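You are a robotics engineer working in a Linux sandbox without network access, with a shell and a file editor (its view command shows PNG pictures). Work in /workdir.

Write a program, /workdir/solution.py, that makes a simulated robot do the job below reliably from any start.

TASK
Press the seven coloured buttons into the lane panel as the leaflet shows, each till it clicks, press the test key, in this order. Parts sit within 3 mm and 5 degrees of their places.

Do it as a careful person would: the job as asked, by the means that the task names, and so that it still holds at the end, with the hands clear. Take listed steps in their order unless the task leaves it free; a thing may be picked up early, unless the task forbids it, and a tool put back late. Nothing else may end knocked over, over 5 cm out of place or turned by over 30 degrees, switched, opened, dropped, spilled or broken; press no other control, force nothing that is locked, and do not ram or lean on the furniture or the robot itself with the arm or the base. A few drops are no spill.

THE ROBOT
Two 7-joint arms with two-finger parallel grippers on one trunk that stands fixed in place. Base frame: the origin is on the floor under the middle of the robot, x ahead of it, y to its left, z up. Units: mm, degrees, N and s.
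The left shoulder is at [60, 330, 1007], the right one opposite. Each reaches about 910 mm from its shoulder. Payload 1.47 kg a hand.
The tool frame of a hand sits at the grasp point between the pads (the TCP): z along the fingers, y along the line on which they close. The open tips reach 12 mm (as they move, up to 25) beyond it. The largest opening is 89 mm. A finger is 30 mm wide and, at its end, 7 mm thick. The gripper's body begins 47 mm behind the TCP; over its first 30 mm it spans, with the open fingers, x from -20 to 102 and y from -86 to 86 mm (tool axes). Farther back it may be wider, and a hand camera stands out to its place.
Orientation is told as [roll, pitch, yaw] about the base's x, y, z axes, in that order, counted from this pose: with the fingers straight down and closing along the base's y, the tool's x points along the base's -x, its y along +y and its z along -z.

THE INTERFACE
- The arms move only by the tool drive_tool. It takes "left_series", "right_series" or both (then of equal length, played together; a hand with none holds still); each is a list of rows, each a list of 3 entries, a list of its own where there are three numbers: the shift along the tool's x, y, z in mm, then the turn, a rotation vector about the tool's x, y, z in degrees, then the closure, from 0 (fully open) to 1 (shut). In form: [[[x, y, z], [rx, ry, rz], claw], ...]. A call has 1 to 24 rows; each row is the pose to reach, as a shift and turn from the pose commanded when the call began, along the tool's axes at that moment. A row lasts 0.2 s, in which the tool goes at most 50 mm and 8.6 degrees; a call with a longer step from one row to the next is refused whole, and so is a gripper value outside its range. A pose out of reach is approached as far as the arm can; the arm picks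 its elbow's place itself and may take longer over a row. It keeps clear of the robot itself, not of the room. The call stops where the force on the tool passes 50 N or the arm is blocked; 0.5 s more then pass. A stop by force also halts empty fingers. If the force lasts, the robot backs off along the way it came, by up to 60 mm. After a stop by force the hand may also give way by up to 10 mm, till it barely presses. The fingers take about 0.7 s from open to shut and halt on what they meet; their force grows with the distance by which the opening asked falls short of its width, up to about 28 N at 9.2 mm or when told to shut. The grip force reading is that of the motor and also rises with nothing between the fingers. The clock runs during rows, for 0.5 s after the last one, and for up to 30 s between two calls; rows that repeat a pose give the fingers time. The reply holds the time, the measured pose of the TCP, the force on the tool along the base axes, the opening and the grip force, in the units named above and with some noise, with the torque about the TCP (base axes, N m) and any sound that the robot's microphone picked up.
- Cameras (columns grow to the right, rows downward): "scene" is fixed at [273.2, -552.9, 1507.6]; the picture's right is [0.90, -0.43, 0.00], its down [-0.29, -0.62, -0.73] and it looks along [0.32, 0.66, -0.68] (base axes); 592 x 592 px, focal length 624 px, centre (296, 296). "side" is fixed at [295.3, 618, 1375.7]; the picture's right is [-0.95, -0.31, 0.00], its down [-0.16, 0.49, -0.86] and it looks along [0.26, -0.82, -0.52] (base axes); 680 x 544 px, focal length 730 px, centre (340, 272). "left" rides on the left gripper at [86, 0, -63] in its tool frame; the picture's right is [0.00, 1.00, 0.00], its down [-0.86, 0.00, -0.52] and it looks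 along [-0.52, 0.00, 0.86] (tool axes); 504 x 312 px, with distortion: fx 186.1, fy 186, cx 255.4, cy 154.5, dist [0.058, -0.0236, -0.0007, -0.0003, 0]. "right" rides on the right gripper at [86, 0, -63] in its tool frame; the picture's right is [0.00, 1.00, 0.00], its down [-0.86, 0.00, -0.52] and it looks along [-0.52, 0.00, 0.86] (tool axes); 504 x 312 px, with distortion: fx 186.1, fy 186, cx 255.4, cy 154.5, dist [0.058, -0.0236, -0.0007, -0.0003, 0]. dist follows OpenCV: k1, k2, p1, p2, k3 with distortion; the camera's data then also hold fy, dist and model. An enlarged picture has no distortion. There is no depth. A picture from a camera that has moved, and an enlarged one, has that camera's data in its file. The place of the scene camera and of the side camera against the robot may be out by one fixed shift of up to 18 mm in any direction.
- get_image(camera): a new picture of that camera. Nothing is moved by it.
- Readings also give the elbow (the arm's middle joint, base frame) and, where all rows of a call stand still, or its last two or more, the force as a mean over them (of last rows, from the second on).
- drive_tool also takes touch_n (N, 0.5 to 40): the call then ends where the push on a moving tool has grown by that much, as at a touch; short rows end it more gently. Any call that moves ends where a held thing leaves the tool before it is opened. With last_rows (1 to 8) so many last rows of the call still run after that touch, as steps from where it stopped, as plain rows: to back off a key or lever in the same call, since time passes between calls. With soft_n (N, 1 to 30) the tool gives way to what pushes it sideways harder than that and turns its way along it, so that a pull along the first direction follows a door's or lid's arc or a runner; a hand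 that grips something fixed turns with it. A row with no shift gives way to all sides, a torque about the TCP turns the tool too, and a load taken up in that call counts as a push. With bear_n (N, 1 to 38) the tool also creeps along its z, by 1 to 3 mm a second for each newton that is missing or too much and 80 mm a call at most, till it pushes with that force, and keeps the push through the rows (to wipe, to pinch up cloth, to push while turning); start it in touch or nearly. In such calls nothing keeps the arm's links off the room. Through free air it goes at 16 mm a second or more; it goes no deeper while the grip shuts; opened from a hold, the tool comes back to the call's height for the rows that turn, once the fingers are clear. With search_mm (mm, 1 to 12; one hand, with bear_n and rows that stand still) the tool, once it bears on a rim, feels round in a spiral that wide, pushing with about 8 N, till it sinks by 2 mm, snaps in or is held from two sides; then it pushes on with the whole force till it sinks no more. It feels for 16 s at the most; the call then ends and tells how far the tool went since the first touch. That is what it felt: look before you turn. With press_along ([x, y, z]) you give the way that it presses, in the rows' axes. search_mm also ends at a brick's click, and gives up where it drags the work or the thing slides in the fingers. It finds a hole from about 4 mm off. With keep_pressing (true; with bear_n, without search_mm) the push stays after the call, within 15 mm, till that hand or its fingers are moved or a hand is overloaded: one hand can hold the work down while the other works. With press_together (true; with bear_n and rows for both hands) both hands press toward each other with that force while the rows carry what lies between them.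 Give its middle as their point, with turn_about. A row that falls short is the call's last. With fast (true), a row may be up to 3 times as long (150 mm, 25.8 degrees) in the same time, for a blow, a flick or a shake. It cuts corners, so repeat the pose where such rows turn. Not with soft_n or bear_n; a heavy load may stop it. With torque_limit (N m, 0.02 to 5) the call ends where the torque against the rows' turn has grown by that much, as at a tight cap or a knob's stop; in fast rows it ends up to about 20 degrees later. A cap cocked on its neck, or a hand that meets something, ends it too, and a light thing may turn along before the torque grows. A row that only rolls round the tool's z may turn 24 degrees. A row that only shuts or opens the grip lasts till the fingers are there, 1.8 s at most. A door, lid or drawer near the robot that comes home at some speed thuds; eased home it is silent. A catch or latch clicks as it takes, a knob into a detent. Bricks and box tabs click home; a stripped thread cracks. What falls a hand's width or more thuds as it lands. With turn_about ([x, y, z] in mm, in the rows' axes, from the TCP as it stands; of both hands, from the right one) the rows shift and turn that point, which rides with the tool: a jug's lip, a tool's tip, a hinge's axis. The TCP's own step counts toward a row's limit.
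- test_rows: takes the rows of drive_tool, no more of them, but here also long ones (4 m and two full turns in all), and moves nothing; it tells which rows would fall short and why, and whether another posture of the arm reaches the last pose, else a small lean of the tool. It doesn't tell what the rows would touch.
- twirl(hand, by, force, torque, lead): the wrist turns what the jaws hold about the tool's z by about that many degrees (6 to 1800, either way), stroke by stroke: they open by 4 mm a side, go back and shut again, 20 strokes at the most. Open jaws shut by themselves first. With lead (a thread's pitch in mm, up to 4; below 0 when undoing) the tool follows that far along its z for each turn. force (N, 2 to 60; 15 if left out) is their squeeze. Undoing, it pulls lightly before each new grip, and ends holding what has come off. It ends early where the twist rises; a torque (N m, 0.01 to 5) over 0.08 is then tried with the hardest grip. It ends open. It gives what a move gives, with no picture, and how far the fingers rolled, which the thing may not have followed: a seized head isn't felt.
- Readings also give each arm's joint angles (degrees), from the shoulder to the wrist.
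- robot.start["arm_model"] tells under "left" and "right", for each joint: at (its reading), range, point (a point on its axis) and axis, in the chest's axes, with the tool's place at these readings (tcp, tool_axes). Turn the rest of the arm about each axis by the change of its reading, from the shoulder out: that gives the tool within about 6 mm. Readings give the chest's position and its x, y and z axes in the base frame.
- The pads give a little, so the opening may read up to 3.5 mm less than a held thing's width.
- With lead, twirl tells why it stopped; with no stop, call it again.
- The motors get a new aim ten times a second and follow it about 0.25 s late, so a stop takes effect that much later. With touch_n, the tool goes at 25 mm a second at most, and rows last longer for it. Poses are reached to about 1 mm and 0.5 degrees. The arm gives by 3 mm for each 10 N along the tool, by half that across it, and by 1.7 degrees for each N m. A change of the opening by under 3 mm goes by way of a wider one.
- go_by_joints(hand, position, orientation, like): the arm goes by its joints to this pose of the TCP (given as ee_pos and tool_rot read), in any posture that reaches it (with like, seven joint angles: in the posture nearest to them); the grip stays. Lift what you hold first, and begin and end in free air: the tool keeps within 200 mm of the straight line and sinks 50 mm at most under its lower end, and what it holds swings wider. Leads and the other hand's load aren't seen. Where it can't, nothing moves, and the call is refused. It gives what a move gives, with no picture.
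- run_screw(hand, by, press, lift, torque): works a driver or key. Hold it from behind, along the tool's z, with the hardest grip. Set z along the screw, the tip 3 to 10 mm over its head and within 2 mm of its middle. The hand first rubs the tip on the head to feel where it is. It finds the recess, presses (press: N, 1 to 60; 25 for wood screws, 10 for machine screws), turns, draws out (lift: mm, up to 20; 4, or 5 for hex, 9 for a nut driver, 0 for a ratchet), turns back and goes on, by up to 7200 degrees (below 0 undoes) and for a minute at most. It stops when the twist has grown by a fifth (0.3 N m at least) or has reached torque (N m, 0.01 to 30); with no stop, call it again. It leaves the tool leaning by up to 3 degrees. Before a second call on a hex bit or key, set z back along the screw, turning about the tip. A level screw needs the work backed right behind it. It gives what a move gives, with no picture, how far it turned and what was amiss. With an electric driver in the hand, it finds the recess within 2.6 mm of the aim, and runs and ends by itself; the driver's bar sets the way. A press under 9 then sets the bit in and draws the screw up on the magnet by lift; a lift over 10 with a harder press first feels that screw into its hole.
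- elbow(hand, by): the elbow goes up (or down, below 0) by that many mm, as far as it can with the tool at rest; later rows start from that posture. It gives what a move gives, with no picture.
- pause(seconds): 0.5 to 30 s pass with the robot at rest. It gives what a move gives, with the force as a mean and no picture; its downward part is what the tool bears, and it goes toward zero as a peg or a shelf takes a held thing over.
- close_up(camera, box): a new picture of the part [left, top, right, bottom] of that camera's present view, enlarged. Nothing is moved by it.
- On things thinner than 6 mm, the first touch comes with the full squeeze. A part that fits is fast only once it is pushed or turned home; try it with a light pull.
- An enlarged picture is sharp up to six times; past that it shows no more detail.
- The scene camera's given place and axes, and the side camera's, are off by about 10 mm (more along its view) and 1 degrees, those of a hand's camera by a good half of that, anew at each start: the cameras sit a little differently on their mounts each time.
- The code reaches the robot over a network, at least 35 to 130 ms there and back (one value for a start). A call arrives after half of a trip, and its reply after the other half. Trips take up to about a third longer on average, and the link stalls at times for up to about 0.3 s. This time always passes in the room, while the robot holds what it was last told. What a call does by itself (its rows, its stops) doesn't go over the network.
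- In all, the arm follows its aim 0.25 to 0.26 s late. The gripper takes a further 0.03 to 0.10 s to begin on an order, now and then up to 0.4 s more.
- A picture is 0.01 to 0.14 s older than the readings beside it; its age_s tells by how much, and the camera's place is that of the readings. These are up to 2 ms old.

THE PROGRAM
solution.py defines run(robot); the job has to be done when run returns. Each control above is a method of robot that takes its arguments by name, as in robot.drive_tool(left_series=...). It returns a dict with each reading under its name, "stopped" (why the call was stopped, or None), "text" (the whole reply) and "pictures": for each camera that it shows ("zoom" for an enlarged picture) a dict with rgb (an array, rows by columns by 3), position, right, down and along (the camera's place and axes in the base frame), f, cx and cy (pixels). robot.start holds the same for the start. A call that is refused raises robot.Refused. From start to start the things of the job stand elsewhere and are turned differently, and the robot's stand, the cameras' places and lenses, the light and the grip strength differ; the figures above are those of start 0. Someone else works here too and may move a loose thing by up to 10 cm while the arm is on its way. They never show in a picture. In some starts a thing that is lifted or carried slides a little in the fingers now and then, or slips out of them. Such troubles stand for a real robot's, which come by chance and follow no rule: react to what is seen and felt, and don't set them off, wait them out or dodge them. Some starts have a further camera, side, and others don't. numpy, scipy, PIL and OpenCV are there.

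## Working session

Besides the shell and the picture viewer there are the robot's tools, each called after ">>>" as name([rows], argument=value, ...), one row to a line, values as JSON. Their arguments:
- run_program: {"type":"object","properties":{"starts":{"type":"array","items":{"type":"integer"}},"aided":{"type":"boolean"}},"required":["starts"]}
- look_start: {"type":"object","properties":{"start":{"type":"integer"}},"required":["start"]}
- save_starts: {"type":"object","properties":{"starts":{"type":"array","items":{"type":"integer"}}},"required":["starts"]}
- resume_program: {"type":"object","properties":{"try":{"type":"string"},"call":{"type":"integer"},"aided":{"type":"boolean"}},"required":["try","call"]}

Start 0 reads:
t: 0.0
left_ee_pos: [384.8, 71.6, 1139.3]
left_tool_rot: [0.1, 0.0, 0.0]
left_force: [-0.1, 0.2, 0.5]
left_ft_torque: [0.0, -0.03, 0.03]
left_finger_gap: 88.8
left_grip_force: 0.0
left_joint angles: [40.9, -10.6, -2.1, 99.9, -0.5, 90.7, -141.1]
left_elbow: [58.4, 334.7, 1305.6]
right_ee_pos: [348.6, -178.3, 1175.3]
right_tool_rot: [0.0, 0.0, 0.1]
right_force: [0.3, -0.6, 0.7]
right_ft_torque: [-0.02, -0.02, 0.03]
right_finger_gap: 89.0
right_grip_force: 0.1
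right_joint angles: [69.9, -30.1, -27.3, 106.1, -13.5, 100.8, -136.8]
right_elbow: [46.6, -435.6, 1282.6]
chest position: [-0.2, -0.0, 1006.9]
chest axes: [[1.0, 0.0004, 0.0], [-0.0004, 1.0, 0.0], [0.0, 0.0, 1.0]]
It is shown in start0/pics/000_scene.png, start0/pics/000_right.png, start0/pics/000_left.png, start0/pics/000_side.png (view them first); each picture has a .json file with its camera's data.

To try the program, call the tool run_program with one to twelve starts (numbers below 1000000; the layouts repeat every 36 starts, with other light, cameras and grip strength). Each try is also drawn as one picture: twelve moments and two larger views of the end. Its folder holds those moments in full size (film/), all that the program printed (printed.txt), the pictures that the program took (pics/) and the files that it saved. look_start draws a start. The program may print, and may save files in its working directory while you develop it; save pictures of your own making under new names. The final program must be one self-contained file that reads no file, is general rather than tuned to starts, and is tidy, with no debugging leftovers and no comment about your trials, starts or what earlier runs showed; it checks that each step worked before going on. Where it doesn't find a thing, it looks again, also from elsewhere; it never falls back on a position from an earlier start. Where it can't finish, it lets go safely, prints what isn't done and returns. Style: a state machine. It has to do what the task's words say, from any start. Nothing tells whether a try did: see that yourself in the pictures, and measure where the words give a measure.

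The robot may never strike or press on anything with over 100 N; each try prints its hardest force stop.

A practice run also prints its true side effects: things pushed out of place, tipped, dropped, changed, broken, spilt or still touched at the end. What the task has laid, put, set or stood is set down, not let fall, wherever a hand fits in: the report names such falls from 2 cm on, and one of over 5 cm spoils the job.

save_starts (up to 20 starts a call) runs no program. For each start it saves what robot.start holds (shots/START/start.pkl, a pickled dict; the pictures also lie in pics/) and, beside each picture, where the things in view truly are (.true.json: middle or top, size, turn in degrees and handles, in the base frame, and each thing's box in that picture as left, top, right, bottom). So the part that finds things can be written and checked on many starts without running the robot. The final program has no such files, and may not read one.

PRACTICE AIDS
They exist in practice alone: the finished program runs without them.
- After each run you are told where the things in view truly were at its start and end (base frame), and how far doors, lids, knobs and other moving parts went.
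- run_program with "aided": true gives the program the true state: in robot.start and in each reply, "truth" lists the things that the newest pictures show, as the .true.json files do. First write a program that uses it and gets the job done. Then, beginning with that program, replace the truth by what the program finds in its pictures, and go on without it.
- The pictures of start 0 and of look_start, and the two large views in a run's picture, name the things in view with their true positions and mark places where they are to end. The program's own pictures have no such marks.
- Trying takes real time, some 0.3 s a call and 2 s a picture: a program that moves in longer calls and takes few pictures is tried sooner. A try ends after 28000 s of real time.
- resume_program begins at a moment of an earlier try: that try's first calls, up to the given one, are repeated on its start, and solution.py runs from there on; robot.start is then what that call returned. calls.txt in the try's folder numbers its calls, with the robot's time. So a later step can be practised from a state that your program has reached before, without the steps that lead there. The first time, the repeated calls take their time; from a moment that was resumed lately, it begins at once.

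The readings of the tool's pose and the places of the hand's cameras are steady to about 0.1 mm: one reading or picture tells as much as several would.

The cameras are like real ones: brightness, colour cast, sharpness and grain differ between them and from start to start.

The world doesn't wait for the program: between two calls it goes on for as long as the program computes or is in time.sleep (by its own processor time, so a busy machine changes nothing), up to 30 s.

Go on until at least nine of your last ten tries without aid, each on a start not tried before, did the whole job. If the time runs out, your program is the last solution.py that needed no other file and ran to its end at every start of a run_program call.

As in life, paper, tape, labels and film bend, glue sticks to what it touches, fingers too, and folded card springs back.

```bash
cd /workdir; ls -laR . | head -50; cat start0/pics/*.json
```

```text
.:
total 16
drwxr-xr-x  4 agent agent 4096 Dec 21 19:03 .
drwxr-xr-x 22 root  root  4096 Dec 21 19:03 ..
drwxr-xr-x  2 agent agent 4096 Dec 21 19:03 pics
drwxr-xr-x  3 agent agent 4096 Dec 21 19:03 start0

./pics:
total 8
drwxr-xr-x 2 agent agent 4096 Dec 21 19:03 .
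drwxr-xr-x 4 agent agent 4096 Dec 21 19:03 ..

./start0:
total 12
drwxr-xr-x 3 agent agent 4096 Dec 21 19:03 .
drwxr-xr-x 4 agent agent 4096 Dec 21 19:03 ..
drwxr-xr-x 2 agent agent 4096 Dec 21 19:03 pics

./start0/pics:
total 1396
drwxr-xr-x 2 agent agent   4096 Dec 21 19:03 .
drwxr-xr-x 3 agent agent   4096 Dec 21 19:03 ..
-rw-r--r-- 1 agent agent    272 Jan  1  1970 000_left.json
-rw-r--r-- 1 agent agent 205054 Jan  1  1970 000_left.png
-rw-r--r-- 1 agent agent    268 Jan  1  1970 000_right.json
-rw-r--r-- 1 agent agent 206537 Jan  1  1970 000_right.png
-rw-r--r-- 1 agent agent    194 Jan  1  1970 000_scene.json
-rw-r--r-- 1 agent agent 487420 Jan  1  1970 000_scene.png
-rw-r--r-- 1 agent agent    197 Jan  1  1970 000_side.json
-rw-r--r-- 1 agent agent 499589 Jan  1  1970 000_side.png
{"position": [298.8, 71.1, 1202.1], "right": [-0.0006, 1.0, 0.0022], "down": [0.8557, -0.0006, 0.5175], "along": [0.5175, 0.0022, -0.8557], "f": 186.1, "cx": 255.4, "cy": 154.5, "fy": 186.0, "dist": [0.058, -0.0236, -0.0007, -0.0003, 0], "model": "radial", "age_s": 0.044}{"position": [262.8, -179.1, 1238.5], "right": [-0.001, 1.0, 0.0004], "down": [0.856, 0.0006, 0.517], "along": [0.517, 0.0008, -0.856], "f": 186.1, "cx": 255.4, "cy": 154.5, "fy": 186.0, "dist": [0.058, -0.0236, -0.0007, -0.0003, 0], "model": "radial", "age_s": 0.034}{"position": [273.2, -552.9, 1507.6], "right": [0.9024, -0.4308, 0.0], "down": [-0.2938, -0.6154, -0.7314], "along": [0.3151, 0.66, -0.682], "f": 624.5, "cx": 296.0, "cy": 296.0, "age_s": 0.065}{"position": [295.3, 618.0, 1375.7], "right": [-0.9514, -0.3079, 0.0], "down": [-0.1587, 0.4904, -0.8569], "along": [0.2638, -0.8153, -0.5154], "f": 729.6, "cx": 340.0, "cy": 272.0, "age_s": 0.061}
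```

View /workdir/start0/pics/000_scene.png

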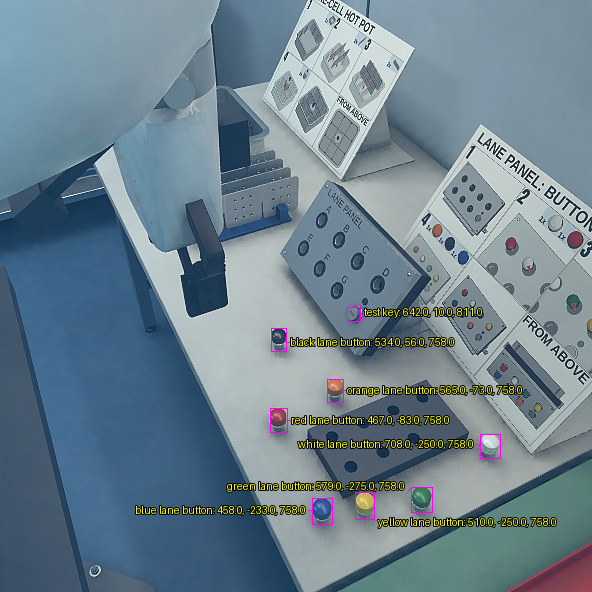

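View /workdir/start0/pics/000_right.png

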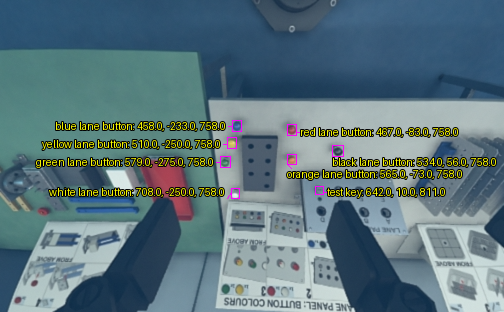

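View /workdir/start0/pics/000_left.png

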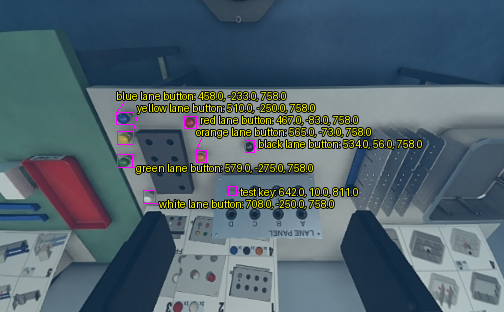

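View /workdir/start0/pics/000_side.png

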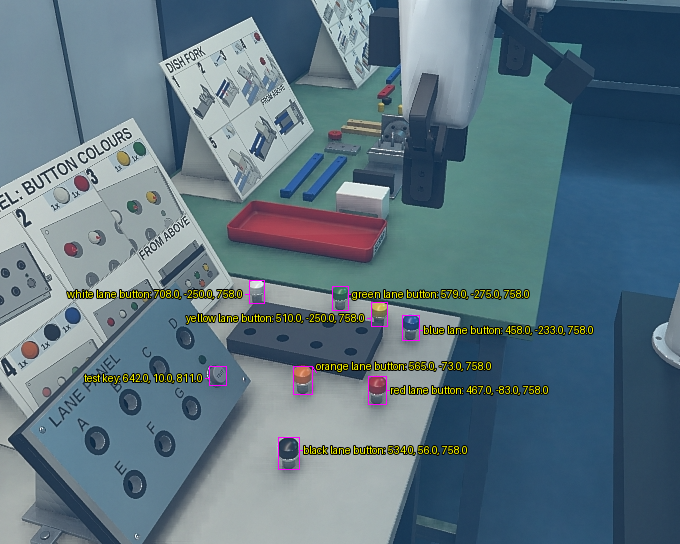

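>>> save_starts(starts=[0,1,2,3,4,5,6,7,8,9,10,11,12,13,14,15,16,17,18,19])

```text
shots/0: start.pkl, pics/000_scene.true.json, pics/000_right.true.json, pics/000_left.true.json, pics/000_side.true.json
shots/1: start.pkl, pics/000_scene.true.json, pics/000_right.true.json, pics/000_left.true.json, pics/000_side.true.json
shots/2: start.pkl, pics/000_scene.true.json, pics/000_right.true.json, pics/000_left.true.json, pics/000_side.true.json
shots/3: start.pkl, pics/000_scene.true.json, pics/000_right.true.json, pics/000_left.true.json, pics/000_side.true.json
shots/4: start.pkl, pics/000_scene.true.json, pics/000_right.true.json, pics/000_left.true.json, pics/000_side.true.json
shots/5: start.pkl, pics/000_scene.true.json, pics/000_right.true.json, pics/000_left.true.json, pics/000_side.true.json
shots/6: start.pkl, pics/000_scene.true.json, pics/000_right.true.json, pics/000_left.true.json, pics/000_side.true.json
shots/7: start.pkl, pics/000_scene.true.json, pics/000_right.true.json, pics/000_left.true.json, pics/000_side.true.json
shots/8: start.pkl, pics/000_scene.true.json, pics/000_right.true.json, pics/000_left.true.json, pics/000_side.true.json
shots/9: start.pkl, pics/000_scene.true.json, pics/000_right.true.json, pics/000_left.true.json, pics/000_side.true.json
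shots/10: start.pkl, pics/000_scene.true.json, pics/000_right.true.json, pics/000_left.true.json, pics/000_side.true.json
shots/11: start.pkl, pics/000_scene.true.json, pics/000_right.true.json, pics/000_left.true.json, pics/000_side.true.json
shots/12: start.pkl, pics/000_scene.true.json, pics/000_right.true.json, pics/000_left.true.json, pics/000_side.true.json
shots/13: start.pkl, pics/000_scene.true.json, pics/000_right.true.json, pics/000_left.true.json, pics/000_side.true.json
shots/14: start.pkl, pics/000_scene.true.json, pics/000_right.true.json, pics/000_left.true.json, pics/000_side.true.json
shots/15: start.pkl, pics/000_scene.true.json, pics/000_right.true.json, pics/000_left.true.json, pics/000_side.true.json
shots/16: start.pkl, pics/000_scene.true.json, pics/000_right.true.json, pics/000_left.true.json, pics/000_side.true.json
shots/17: start.pkl, pics/000_scene.true.json, pics/000_right.true.json, pics/000_left.true.json, pics/000_side.true.json
shots/18: start.pkl, pics/000_scene.true.json, pics/000_right.true.json, pics/000_left.true.json, pics/000_side.true.json
shots/19: start.pkl, pics/000_scene.true.json, pics/000_right.true.json, pics/000_left.true.json, pics/000_side.true.json
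```

>>> look_start(start=1)

```text
t: 0.0
left_ee_pos: [370.9, 126.1, 1126.7]
left_tool_rot: [0.0, 0.0, 0.0]
left_force: [0.2, 0.7, -0.7]
left_ft_torque: [0.03, -0.03, 0.0]
left_finger_gap: 88.8
left_grip_force: 0.1
left_joint angles: [40.7, -19.5, -5.8, 110.1, -1.9, 89.3, -144.8]
left_elbow: [25.3, 364.8, 1302.3]
right_ee_pos: [407.9, -218.7, 1089.4]
right_tool_rot: [0.0, 0.0, 0.1]
right_force: [-0.7, 0.2, 1.1]
right_ft_torque: [-0.02, 0.02, -0.03]
right_finger_gap: 88.6
right_grip_force: 0.1
right_joint angles: [78.8, -34.4, -44.0, 117.2, -23.1, 89.1, -139.4]
right_elbow: [71.9, -467.9, 1269.6]
chest position: [-0.2, 0.1, 1006.9]
chest axes: [[1.0, 0.0004, 0.0], [-0.0004, 1.0, 0.0], [0.0, 0.0, 1.0]]
pictures: runs/002_start1/pics/000_scene.png, runs/002_start1/pics/000_right.png, runs/002_start1/pics/000_left.png, runs/002_start1/pics/000_side.png
```

>>> save_starts(starts=[20,21,22,23,24,25,26,27,28,29,30,31,32,33,34,35])

```text
shots/20: start.pkl, pics/000_scene.true.json, pics/000_right.true.json, pics/000_left.true.json, pics/000_side.true.json
shots/21: start.pkl, pics/000_scene.true.json, pics/000_right.true.json, pics/000_left.true.json, pics/000_side.true.json
shots/22: start.pkl, pics/000_scene.true.json, pics/000_right.true.json, pics/000_left.true.json, pics/000_side.true.json
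shots/23: start.pkl, pics/000_scene.true.json, pics/000_right.true.json, pics/000_left.true.json, pics/000_side.true.json
shots/24: start.pkl, pics/000_scene.true.json, pics/000_right.true.json, pics/000_left.true.json, pics/000_side.true.json
shots/25: start.pkl, pics/000_scene.true.json, pics/000_right.true.json, pics/000_left.true.json, pics/000_side.true.json
shots/26: start.pkl, pics/000_scene.true.json, pics/000_right.true.json, pics/000_left.true.json, pics/000_side.true.json
shots/27: start.pkl, pics/000_scene.true.json, pics/000_right.true.json, pics/000_left.true.json, pics/000_side.true.json
shots/28: start.pkl, pics/000_scene.true.json, pics/000_right.true.json, pics/000_left.true.json, pics/000_side.true.json
shots/29: start.pkl, pics/000_scene.true.json, pics/000_right.true.json, pics/000_left.true.json, pics/000_side.true.json
shots/30: start.pkl, pics/000_scene.true.json, pics/000_right.true.json, pics/000_left.true.json, pics/000_side.true.json
shots/31: start.pkl, pics/000_scene.true.json, pics/000_right.true.json, pics/000_left.true.json, pics/000_side.true.json
shots/32: start.pkl, pics/000_scene.true.json, pics/000_right.true.json, pics/000_left.true.json, pics/000_side.true.json
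shots/33: start.pkl, pics/000_scene.true.json, pics/000_right.true.json, pics/000_left.true.json, pics/000_side.true.json
shots/34: start.pkl, pics/000_scene.true.json, pics/000_right.true.json, pics/000_left.true.json, pics/000_side.true.json
shots/35: start.pkl, pics/000_scene.true.json, pics/000_right.true.json, pics/000_left.true.json, pics/000_side.true.json
```

```bash
cd /workdir; ls shots/0 shots/0/pics; cat shots/0/pics/000_scene.true.json; python3 -c "
import pickle,numpy as np
d=pickle.load(open('shots/0/start.pkl','rb'))
for k,v in d.items():
    if k=='pictures':
        for c,p in v.items(): print(c,{a:(b.shape if hasattr(b,'shape') else b) for a,b in p.items()})
    else: print(k,':',v)
"; nproc; free -g; python3 -V; pip list 2>/dev/null
```

```text
shots/0:
pics
start.pkl

shots/0/pics:
000_left.json
000_left.png
000_left.true.json
000_right.json
000_right.png
000_right.true.json
000_scene.json
000_scene.png
000_scene.true.json
000_side.json
000_side.png
000_side.true.json
{"time_s": 0.0, "things": [{"name": "red lane button", "centre": [467.0, -83.0, 758.0], "size": [24.0, 24.0, 36.0], "yaw": 100.0, "tilt": 0, "foot_top_z": [740.0, 776.0], "box": [270, 408, 287, 432]}, {"name": "white lane button", "centre": [708.0, -250.0, 758.0], "size": [24.0, 24.0, 36.0], "yaw": -29.0, "tilt": 0, "foot_top_z": [740.0, 776.0], "box": [480, 434, 500, 458]}, {"name": "green lane button", "centre": [579.0, -275.0, 758.0], "size": [24.0, 24.0, 36.0], "yaw": -25.0, "tilt": 0, "foot_top_z": [740.0, 776.0], "box": [411, 487, 432, 512]}, {"name": "yellow lane button", "centre": [510.0, -250.0, 758.0], "size": [24.0, 24.0, 36.0], "yaw": 103.0, "tilt": 0, "foot_top_z": [740.0, 776.0], "box": [355, 492, 374, 519]}, {"name": "blue lane button", "centre": [458.0, -233.0, 758.0],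 "size": [24.0, 24.0, 36.0], "yaw": -155.0, "tilt": 0, "foot_top_z": [740.0, 776.0], "box": [312, 498, 332, 524]}, {"name": "black lane button", "centre": [534.0, 56.0, 758.0], "size": [24.0, 24.0, 36.0], "yaw": 5.0, "tilt": 0, "foot_top_z": [740.0, 776.0], "box": [271, 328, 286, 351]}, {"name": "orange lane button", "centre": [565.0, -73.0, 758.0], "size": [24.0, 24.0, 36.0], "yaw": 105.0, "tilt": 0, "foot_top_z": [740.0, 776.0], "box": [327, 379, 343, 402]}, {"name": "test key", "centre": [642.0, 10.0, 811.0], "handles": [[638.0, 10.0, 814.0]], "moves": "slides", "axis": [0.82, 0.0, -0.57], "now": -0.0, "shut_open": [0.0, 3.0], "box": [347, 307, 360, 321]}]}stopped : None
text : t: 0.0
left_ee_pos: [384.8, 71.6, 1139.3]
left_tool_rot: [0.1, 0.0, 0.0]
left_force: [-0.1, 0.2, 0.5]
left_ft_torque: [0.0, -0.03, 0.03]
left_finger_gap: 88.8
left_grip_force: 0.0
left_joint angles: [40.9, -10.6, -2.1, 99.9, -0.5, 90.7, -141.1]
left_elbow: [58.4, 334.7, 1305.6]
right_ee_pos: [348.6, -178.3, 1175.3]
right_tool_rot: [0.0, 0.0, 0.1]
right_force: [0.3, -0.6, 0.7]
right_ft_torque: [-0.02, -0.02, 0.03]
right_finger_gap: 89.0
right_grip_force: 0.1
right_joint angles: [69.9, -30.1, -27.3, 106.1, -13.5, 100.8, -136.8]
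right_elbow: [46.6, -435.6, 1282.6]
chest position: [-0.2, -0.0, 1006.9]
chest axes: [[1.0, 0.0004, 0.0], [-0.0004, 1.0, 0.0], [0.0, 0.0, 1.0]]
t : 0.0
left_ee_pos : [384.8, 71.6, 1139.3]
left_tool_rot : [0.1, 0.0, 0.0]
left_force : [-0.1, 0.2, 0.5]
left_ft_torque : [0.0, -0.03, 0.03]
left_finger_gap : 88.8
left_grip_force : 0.0
left_joint angles : [40.9, -10.6, -2.1, 99.9, -0.5, 90.7, -141.1]
left_elbow : [58.4, 334.7, 1305.6]
right_ee_pos : [348.6, -178.3, 1175.3]
right_tool_rot : [0.0, 0.0, 0.1]
right_force : [0.3, -0.6, 0.7]
right_ft_torque : [-0.02, -0.02, 0.03]
right_finger_gap : 89.0
right_grip_force : 0.1
right_joint angles : [69.9, -30.1, -27.3, 106.1, -13.5, 100.8, -136.8]
right_elbow : [46.6, -435.6, 1282.6]
chest position : [-0.2, -0.0, 1006.9]
chest axes : [[1.0, 0.0004, 0.0], [-0.0004, 1.0, 0.0], [0.0, 0.0, 1.0]]
scene {'position': (3,), 'right': (3,), 'down': (3,), 'along': (3,), 'f': 624.5, 'cx': 296.0, 'cy': 296.0, 'age_s': 0.065, 'rgb': (592, 592, 3)}
right {'position': (3,), 'right': (3,), 'down': (3,), 'along': (3,), 'f': 186.1, 'cx': 255.4, 'cy': 154.5, 'fy': 186.0, 'dist': (5,), 'model': 'radial', 'age_s': 0.034, 'rgb': (312, 504, 3)}
left {'position': (3,), 'right': (3,), 'down': (3,), 'along': (3,), 'f': 186.1, 'cx': 255.4, 'cy': 154.5, 'fy': 186.0, 'dist': (5,), 'model': 'radial', 'age_s': 0.044, 'rgb': (312, 504, 3)}
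side {'position': (3,), 'right': (3,), 'down': (3,), 'along': (3,), 'f': 729.6, 'cx': 340.0, 'cy': 272.0, 'age_s': 0.061, 'rgb': (544, 680, 3)}
arm_model : {'left': {'at': [40.91, -10.59, -2.05, 99.94, -0.48, 90.7, -141.09], 'range': [[-175.0, 175.0], [-116.0, 118.0], [-175.0, 175.0], [-3.0, 181.0], [-175.0, 175.0], [-95.0, 178.0], [-175.0, 175.0]], 'point': [[60.0, 330.0, 0.0], [60.0, 330.0, 0.0], [19.3, 365.3, 288.0], [59.5, 332.9, 297.7], [325.7, 118.8, 379.0], [325.7, 118.8, 379.0], [384.9, 71.3, 282.0]], 'axis': [[0.0, 0.0, -1.0], [0.6549, 0.7557, 0.0], [0.1389, -0.1204, -0.983], [0.6279, 0.7782, -0.0066], [-0.7782, 0.6279, -0.0113], [0.6279, 0.7783, 0.0018], [-0.0004, -0.0019, 1.0]], 'slides': [False, False, False, False, False, False, False], 'tcp': [384.9, 71.6, 132.2], 'tool_axes': [[-1.0, -0.0003, -0.0004], [-0.0003, 1.0, 0.0019], [0.0004, 0.0019, -1.0]]}, 'right': {'at': [69.9, -30.08, -27.29, 106.15, -13.52, 100.77, -136.76], 'range': [[-175.0, 175.0], [-116.0, 118.0], [-175.0, 175.0], [-3.0, 181.0], [-175.0, 175.0], [-95.0, 178.0], [-175.0, 175.0]], 'point': [[60.0, -330.0, 0.0], [60.0, -330.0, 0.0], [9.5, -467.9, 253.5], [46.0, -438.3, 276.9], [293.2, -230.5, 415.1], [293.2, -230.5, 415.1], [348.5, -178.4, 318.1]], 'axis': [[0.0, 0.0, 1.0], [-0.9391, 0.3436, 0.0], [-0.1722, -0.4707, 0.8653], [-0.6983, 0.6779, 0.2298], [0.7153, 0.6733, 0.1872], [-0.6855, 0.7281, 0.0002], [0.0001, 0.0003, -1.0]], 'slides': [False, False, False, False, False, False, False], 'tcp': [348.5, -178.3, 168.3], 'tool_axes': [[-1.0, -0.0005, -0.0001], [-0.0005, 1.0, 0.0003], [0.0001, 0.0003, -1.0]]}}
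2
               total        used        free      shared  buff/cache   available
Mem:               3           0           3           0           0           3
Swap:              0           0           0
Python 3.13.15
```

```bash
cd /workdir; mkdir -p mine; python3 -c "
import numpy, scipy, PIL, cv2
print(numpy.__version__, scipy.__version__, PIL.__version__, cv2.__version__)
import pickle,numpy as np, json, glob
from PIL import Image, ImageDraw
for b in range(4):
    W=Image.new('RGB',(592*3,592*3))
    for i in range(9):
        s=b*9+i
        d=pickle.load(open(f'shots/{s}/start.pkl','rb'))
        im=Image.fromarray(d['pictures']['scene']['rgb']); ImageDraw.Draw(im).text((5,5),str(s),fill=(255,255,0))
        W.paste(im,(592*(i%3),592*(i//3)))
    W.save(f'mine/scene_{b}.png')
for s in range(36):
    d=pickle.load(open(f'shots/{s}/start.pkl','rb'))
    th={}
    for f in glob.glob(f'shots/{s}/pics/*.true.json'):
        for t in json.load(open(f))['things']: th[t['name']]=t
    print(s,list(d['pictures']),d['chest position'], th.get('test key',{}).get('handles'), th.get('test key',{}).get('axis'), ' '.join(n[:3]+str([int(x) for x in t['centre']]).replace(' ','') for n,t in sorted(th.items()) if 'button' in n), [n for n in th if 'button' not in n and n!='test key'])
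"
```

```text
2.3.5 1.16.1 12.3.0 4.12.0
0 ['scene', 'right', 'left', 'side'] [-0.2, -0.0, 1006.9] [[638.0, 10.0, 814.0]] [0.82, 0.0, -0.57] bla[534,56,758] blu[458,-233,758] gre[579,-275,758] ora[565,-73,758] red[467,-83,758] whi[708,-250,758] yel[510,-250,758] []
1 ['scene', 'right', 'left', 'side'] [-0.2, 0.1, 1006.9] [[588.0, 60.0, 814.0]] [0.82, 0.0, -0.57] bla[680,-106,758] blu[496,-211,758] but[546,-120,752] gre[584,-23,758] ora[688,-180,758] red[386,-221,758] whi[558,-245,758] yel[483,94,758] []
2 ['scene', 'right', 'left', 'side'] [0.1, -0.2, 1007.1] [[588.0, 60.0, 814.0]] [0.82, 0.0, -0.57] bla[516,-228,758] blu[486,62,758] gre[562,-43,758] ora[538,88,758] red[618,-16,758] whi[404,-182,758] yel[698,-45,758] []
3 ['scene', 'right', 'left', 'side'] [0.1, -0.1, 1007.2] [[538.0, 110.0, 814.0]] [0.82, 0.0, -0.57] bla[623,-9,758] blu[431,-178,758] but[496,-70,752] gre[494,105,758] ora[367,-139,758] red[663,-189,752] whi[441,73,758] yel[366,61,758] []
4 ['scene', 'right', 'left', 'side'] [0.1, -0.0, 1007.0] [[538.0, 60.0, 814.0]] [0.82, 0.0, -0.57] bla[584,-221,758] blu[671,-99,758] but[496,-120,752] gre[376,-37,758] ora[348,-134,758] red[405,27,758] whi[525,-10,758] yel[493,87,758] ['divider plate']
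5 ['scene', 'right', 'left', 'side'] [0.2, 0.2, 1007.1] [[538.0, 10.0, 814.0]] [0.82, 0.0, -0.57] bla[352,-208,758] blu[354,-159,758] but[492,-175,752] gre[499,-18,758] ora[641,-87,758] red[485,-273,758] whi[601,-178,763] yel[473,-82,758] []
6 ['scene', 'right', 'left', 'side'] [-0.1, 0.1, 1006.9] [[638.0, 60.0, 814.0]] [0.82, 0.0, -0.57] bla[772,-152,758] blu[453,-4,758] but[596,-120,752] gre[503,87,758] ora[582,93,758] red[615,-217,758] whi[450,-136,758] yel[549,-214,758] []
7 ['scene', 'right', 'left', 'side'] [0.1, -0.0, 1007.0] [[588.0, 360.0, 814.0]] [0.82, 0.0, -0.57] bla[454,347,758] blu[683,264,758] gre[748,291,758] ora[623,86,758] red[380,184,758] whi[506,353,758] yel[422,81,758] []
8 ['scene', 'right', 'left', 'side'] [-0.1, 0.0, 1007.1] [[588.0, 110.0, 814.0]] [0.82, 0.0, -0.57] bla[689,9,758] blu[741,-78,752] gre[458,110,758] ora[513,135,758] red[573,-166,758] whi[504,55,758] yel[712,-169,758] ['divider plate']
9 ['scene', 'right', 'left', 'side'] [-0.1, 0.2, 1007.1] [[588.0, 60.0, 814.0]] [0.82, 0.0, -0.57] bla[395,-169,758] blu[673,-116,758] but[546,-120,752] gre[503,69,758] ora[469,-211,758] red[491,3,758] whi[645,-213,758] yel[629,-31,758] []
10 ['scene', 'right', 'left', 'side'] [-0.0, -0.0, 1006.9] [[588.0, 10.0, 814.0]] [0.82, 0.0, -0.57] bla[741,-171,758] blu[550,-264,758] but[546,-170,752] gre[498,88,758] ora[414,-252,758] red[454,-28,758] whi[730,-65,758] yel[622,-59,758] []
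11 ['scene', 'right', 'left', 'side'] [-0.0, 0.0, 1006.8] [[538.0, 110.0, 814.0]] [0.82, 0.0, -0.57] bla[402,112,758] blu[564,47,758] but[496,-70,752] gre[760,-43,758] ora[641,5,758] red[414,51,758] whi[632,-50,758] yel[350,-156,758] []
12 ['scene', 'right', 'left', 'side'] [-0.1, -0.0, 1007.1] [[538.0, 110.0, 814.0]] [0.82, 0.0, -0.57] bla[435,64,758] blu[653,-55,758] but[496,-70,752] gre[594,36,758] ora[411,-169,758] red[364,16,758] whi[488,-175,758] yel[346,-118,758] []
13 ['scene', 'right', 'left', 'side'] [0.1, 0.1, 1007.2] [[588.0, 160.0, 814.0]] [0.82, 0.0, -0.57] bla[654,71,758] blu[390,48,758] gre[533,92,758] ora[409,-35,758] red[758,83,758] whi[567,-123,758] yel[596,74,758] ['divider plate']
14 ['scene', 'right', 'left', 'side'] [0.1, 0.2, 1006.9] [[538.0, 60.0, 814.0]] [0.82, 0.0, -0.57] bla[518,-216,758] blu[358,49,758] but[496,-120,752] gre[355,-75,758] ora[493,23,758] red[421,-146,764] whi[656,-142,758] yel[654,-198,758] ['divider plate', 'plate holder']
15 ['scene', 'right', 'left', 'side'] [-0.0, -0.1, 1006.9] [[538.0, 10.0, 814.0]] [0.82, 0.0, -0.57] bla[361,-180,758] blu[508,-87,758] gre[448,-56,758] ora[346,-131,758] red[553,-273,758] whi[485,-2,758] yel[403,-272,758] []
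16 ['scene', 'right', 'left', 'side'] [0.1, -0.0, 1007.0] [[538.0, 210.0, 814.0]] [0.82, 0.0, -0.57] bla[636,6,758] blu[618,128,758] but[496,30,752] gre[432,146,758] ora[501,144,758] red[633,-55,758] whi[439,199,758] yel[339,-9,758] []
17 ['scene', 'right', 'left', 'side'] [-0.1, 0.1, 1007.0] [[538.0, 10.0, 814.0]] [0.82, 0.0, -0.57] bla[630,-258,758] blu[499,-18,758] but[496,-170,752] gre[339,-218,758] ora[362,-34,758] red[699,-198,758] whi[409,-66,758] yel[353,-166,758] []
18 ['scene', 'right', 'left', 'side'] [0.1, -0.1, 1007.0] [[588.0, 60.0, 814.0]] [0.82, 0.0, -0.57] bla[453,4,758] blu[524,28,758] but[546,-120,752] gre[670,-83,758] ora[570,-9,758] red[400,-194,758] whi[652,-33,758] yel[523,-211,758] []
19 ['scene', 'right', 'left', 'side'] [-0.1, 0.1, 1007.2] [[588.0, 160.0, 814.0]] [0.82, 0.0, -0.57] bla[632,-107,758] blu[413,-90,758] but[546,-20,752] gre[409,-31,758] ora[501,187,758] red[553,-120,758] whi[535,123,758] yel[514,67,758] []
20 ['scene', 'right', 'left', 'side'] [0.2, -0.0, 1006.9] [[588.0, -40.0, 814.0]] [0.82, 0.0, -0.57] bla[597,-118,758] blu[708,-257,758] but[546,-220,752] gre[496,-125,758] ora[483,-326,758] red[424,-35,758] whi[581,-313,758] yel[497,-66,758] []
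21 ['scene', 'right', 'left', 'side'] [0.1, 0.1, 1006.9] [[538.0, 60.0, 814.0]] [0.82, 0.0, -0.57] bla[509,-17,758] blu[334,-131,758] but[496,-120,752] gre[338,-192,758] ora[402,-10,758] red[691,-199,758] whi[501,-227,758] yel[449,15,758] []
22 ['scene', 'right', 'left', 'side'] [0.1, -0.0, 1006.9] [[538.0, 210.0, 814.0]] [0.82, 0.0, -0.57] bla[334,145,758] blu[646,120,758] but[496,30,752] gre[404,-51,758] ora[595,121,758] red[531,137,759] whi[630,-20,758] yel[332,78,758] []
23 ['scene', 'right', 'left', 'side'] [0.1, 0.1, 1007.0] [[538.0, 160.0, 814.0]] [0.82, 0.0, -0.57] bla[373,108,758] blu[446,-104,758] but[496,-20,752] gre[446,207,758] ora[494,71,758] red[354,-115,758] whi[433,112,758] yel[642,54,758] []
24 ['scene', 'right', 'left', 'side'] [-0.0, -0.0, 1007.0] [[538.0, 60.0, 814.0]] [0.82, 0.0, -0.57] bla[625,-68,758] blu[643,-213,758] but[496,-120,752] gre[359,-218,758] ora[342,-88,758] red[412,32,758] whi[468,-236,758] yel[700,-31,758] []
25 ['scene', 'right', 'left', 'side'] [0.0, -0.2, 1007.0] [[538.0, 10.0, 814.0]] [0.82, 0.0, -0.57] bla[338,34,758] blu[609,-89,758] gre[352,-158,758] ora[501,-46,758] red[475,-257,758] whi[381,-248,758] yel[654,-78,758] ['divider plate']
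26 ['scene', 'right', 'left', 'side'] [-0.0, 0.1, 1007.0] [[538.0, 160.0, 814.0]] [0.82, 0.0, -0.57] bla[370,53,758] blu[479,78,758] but[496,-20,752] gre[681,-32,758] ora[488,145,758] red[678,23,758] whi[419,111,758] yel[554,-118,758] ['divider plate']
27 ['scene', 'right', 'left', 'side'] [-0.2, 0.1, 1007.1] [[638.0, 60.0, 814.0]] [0.82, 0.0, -0.57] bla[743,-153,758] blu[723,-216,758] gre[545,3,758] ora[553,-54,758] red[687,-32,758] whi[640,-228,758] yel[572,-219,758] []
28 ['scene', 'right', 'left', 'side'] [0.1, -0.0, 1007.0] [[588.0, 10.0, 814.0]] [0.82, 0.0, -0.57] bla[394,-218,758] blu[689,-71,758] but[546,-170,752] gre[493,1,758] ora[718,-231,758] red[410,-273,758] whi[423,-76,758] yel[530,-270,758] []
29 ['scene', 'right', 'left', 'side'] [-0.1, 0.1, 1007.1] [[638.0, 110.0, 814.0]] [0.82, 0.0, -0.57] bla[491,75,758] blu[590,101,758] gre[707,35,758] ora[556,25,758] red[537,-168,758] whi[774,-124,758] yel[501,156,758] []
30 ['scene', 'right', 'left', 'side'] [0.1, 0.0, 1007.0] [[588.0, 60.0, 814.0]] [0.82, 0.0, -0.57] bla[378,-123,758] blu[688,-14,758] gre[420,77,758] ora[640,-20,758] red[521,64,758] whi[719,-223,758] yel[749,-132,758] ['fork hood']
31 ['scene', 'right', 'left', 'side'] [0.1, 0.1, 1007.1] [[638.0, 10.0, 814.0]] [0.82, 0.0, -0.57] bla[760,-175,758] blu[441,-190,758] gre[555,-68,758] ora[592,30,758] red[687,-69,758] whi[463,-119,758] yel[530,-265,758] []
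32 ['scene', 'right', 'left', 'side'] [-0.1, 0.1, 1007.1] [[538.0, 160.0, 814.0]] [0.82, 0.0, -0.57] bla[675,77,758] blu[620,-80,758] gre[611,69,758] ora[453,-116,758] red[448,109,758] whi[675,-76,758] yel[506,-123,758] []
33 ['scene', 'right', 'left', 'side'] [-0.1, -0.1, 1006.9] [[538.0, 10.0, 814.0]] [0.82, 0.0, -0.57] bla[421,-54,758] blu[362,40,758] but[496,-170,752] gre[631,-133,758] ora[471,-144,764] red[415,-263,758] whi[610,-260,758] yel[508,-254,758] []
34 ['scene', 'right', 'left', 'side'] [-0.1, 0.1, 1006.9] [[538.0, 60.0, 814.0]] [0.82, 0.0, -0.57] bla[725,-6,758] blu[442,-232,758] but[496,-120,752] gre[337,-129,758] ora[466,45,758] red[412,7,758] whi[589,-201,758] yel[701,-141,758] []
35 ['scene', 'right', 'left', 'side'] [-0.0, -0.1, 1007.1] [[538.0, 60.0, 814.0]] [0.82, 0.0, -0.57] bla[425,-214,758] blu[505,-216,758] but[496,-120,752] gre[659,-160,758] ora[581,-26,758] red[453,-11,758] whi[356,-41,758] yel[331,-132,758] []
```

View /workdir/mine/scene_0.png

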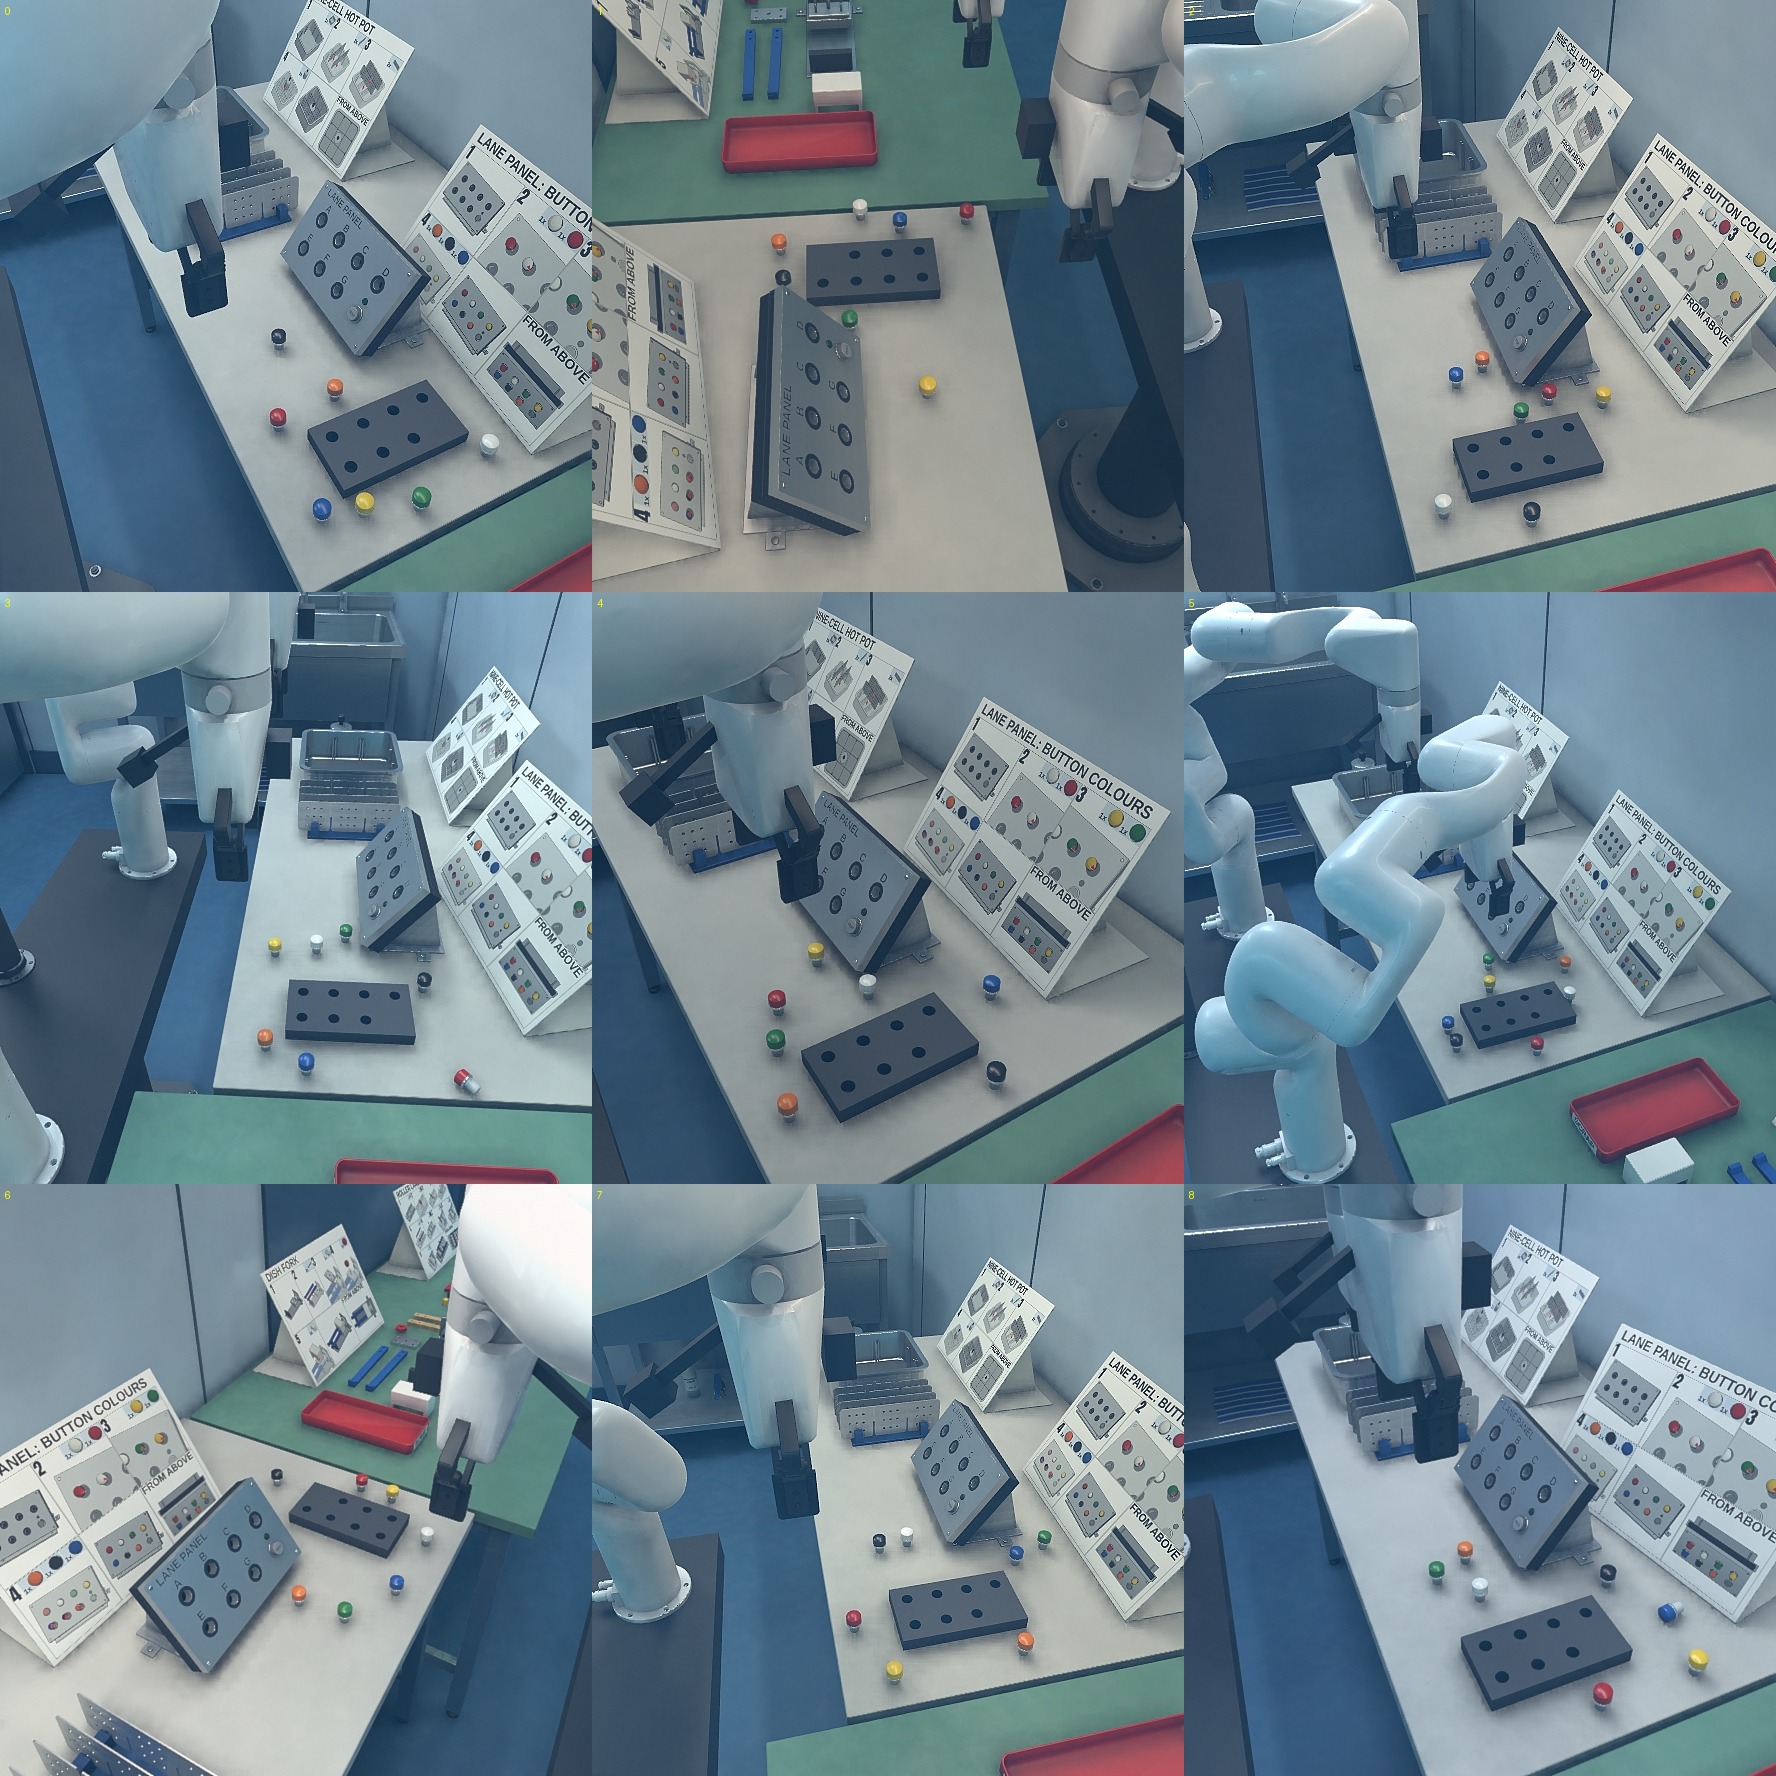

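View /workdir/mine/scene_1.png

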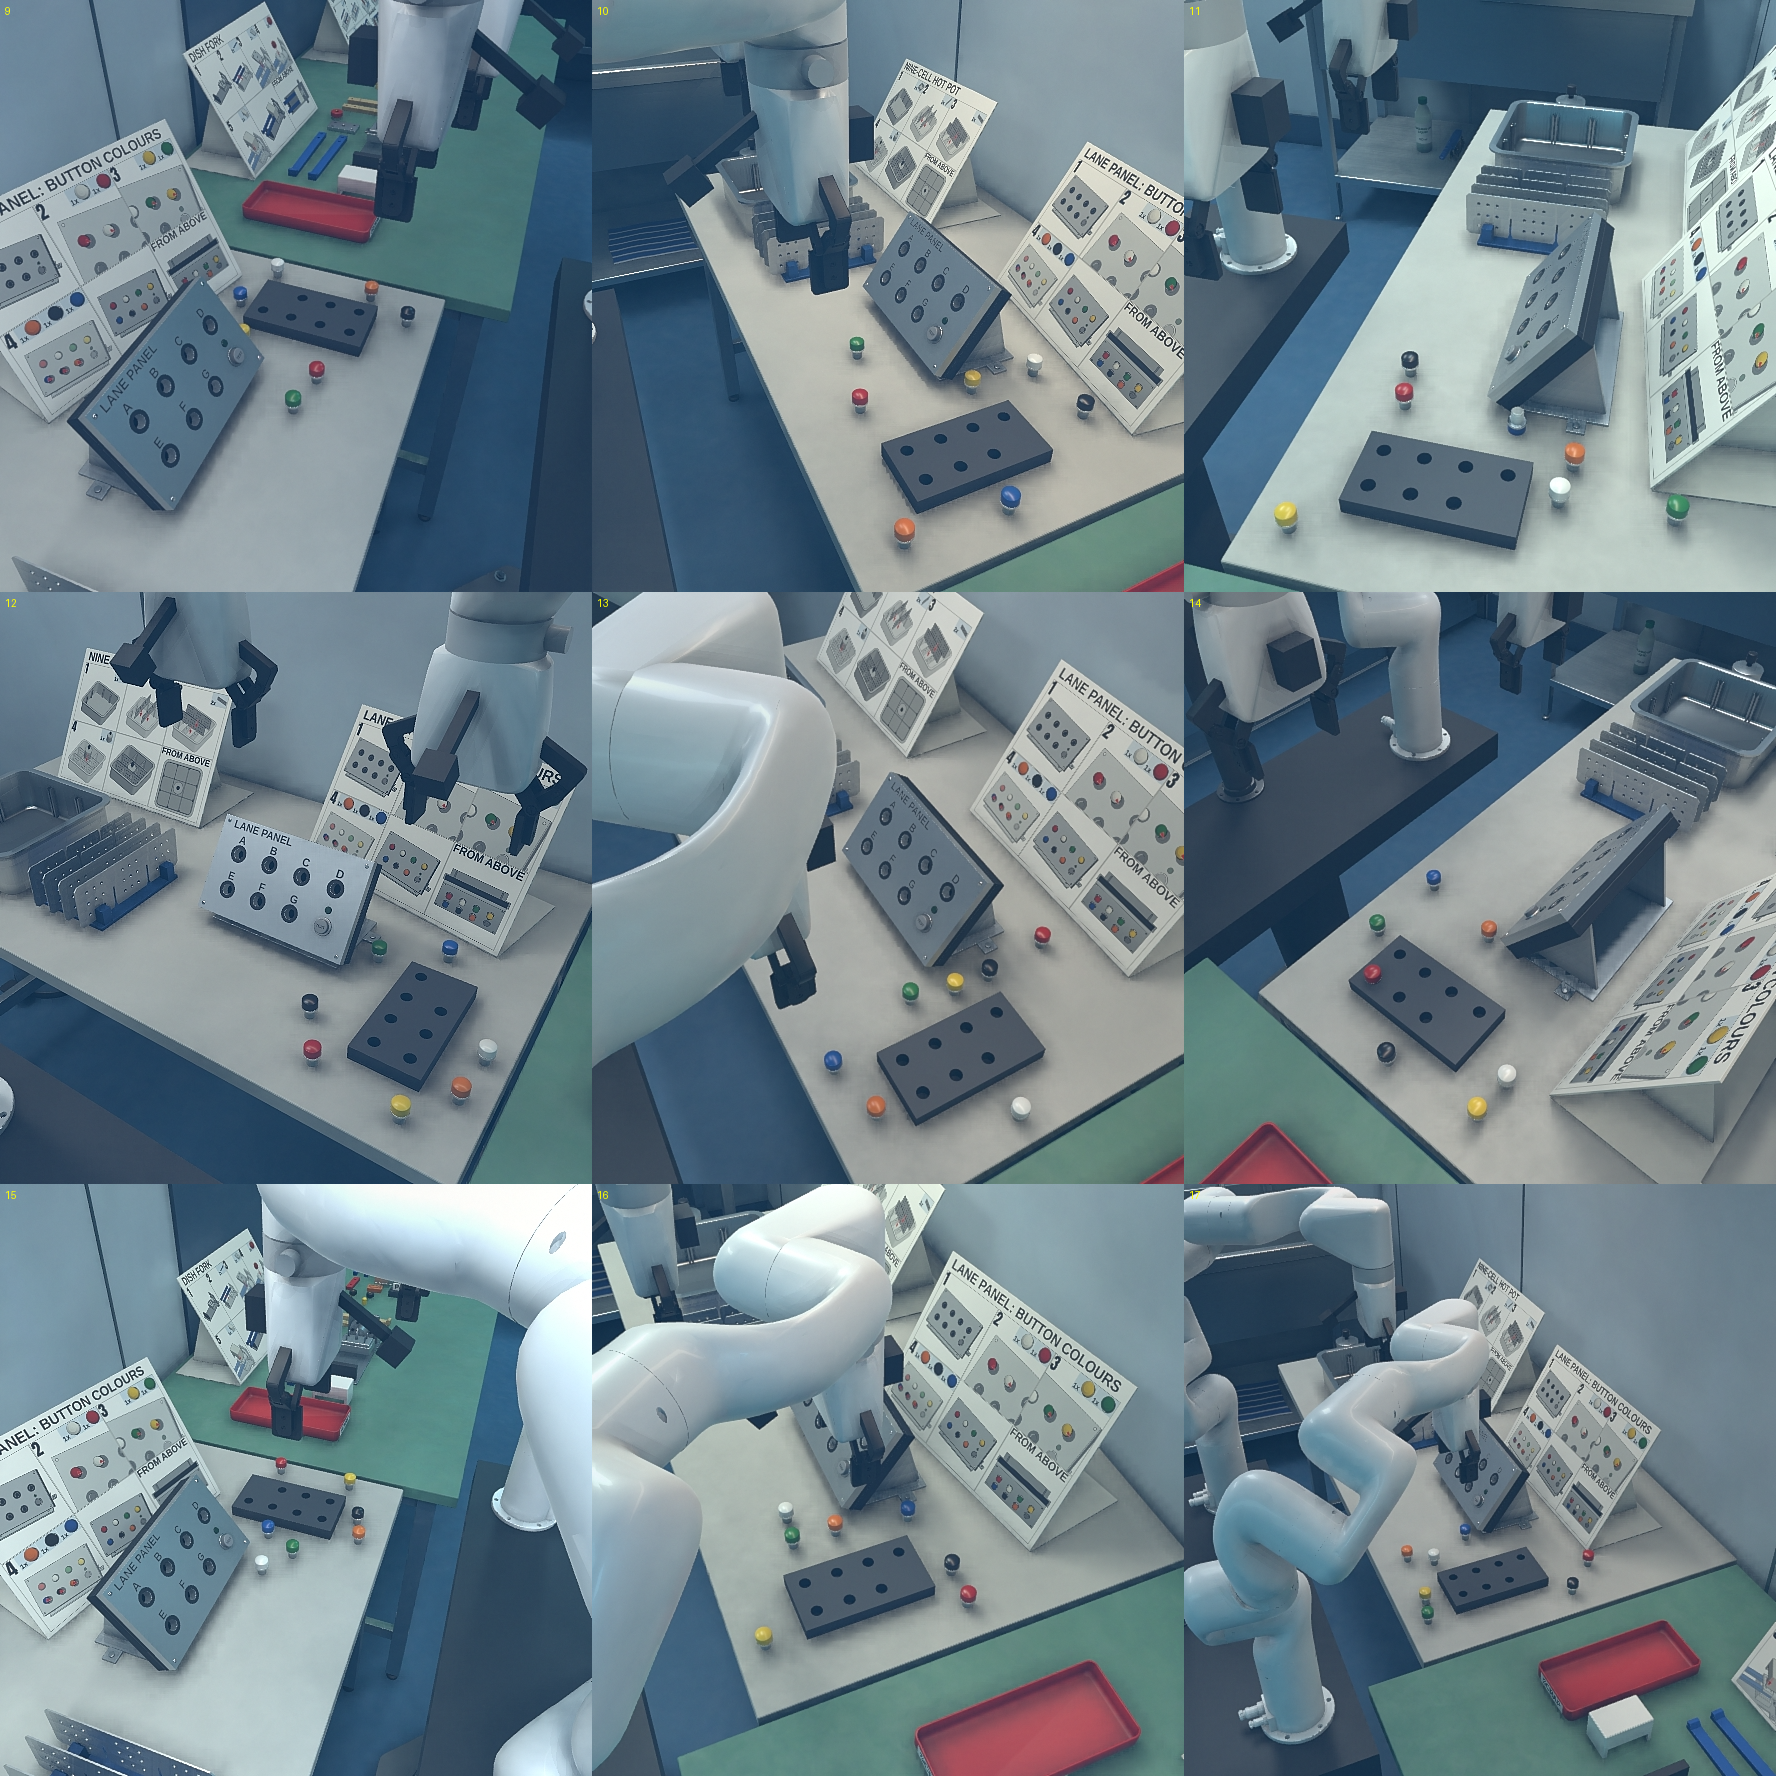

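```bash
cd /workdir; python3 -c "
import pickle,numpy as np, json, glob
for s in range(36):
    th={}
    for f in glob.glob(f'shots/{s}/pics/*.true.json'):
        for t in json.load(open(f))['things']: th[t['name']]=t
    for n,t in th.items():
        t.pop('box')
        if ('lane button' in n and (t['tilt']!=0 or t['centre'][2]!=758)) or (s<6 and 'lane button' not in n and n!='test key'): print(s,t)
"
```

```text
1 {'name': 'button holder', 'centre': [546.0, -120.0, 752.0], 'size': [104.0, 200.0, 24.0], 'yaw': -90.0, 'tilt': 0, 'foot_top_z': [740.0, 764.0]}
3 {'name': 'red lane button', 'centre': [663.0, -189.0, 752.0], 'size': [24.0, 24.0, 36.0], 'yaw': -138.0, 'tilt': 90, 'foot_top_z': [738.0, 766.0]}
3 {'name': 'button holder', 'centre': [496.0, -70.0, 752.0], 'size': [104.0, 200.0, 24.0], 'yaw': -90.0, 'tilt': 0, 'foot_top_z': [740.0, 764.0]}Traceback (most recent call last):
  File "<string>", line 8, in <module>
    t.pop('box')
    ~~~~~^^^^^^^
KeyError: 'box'
```

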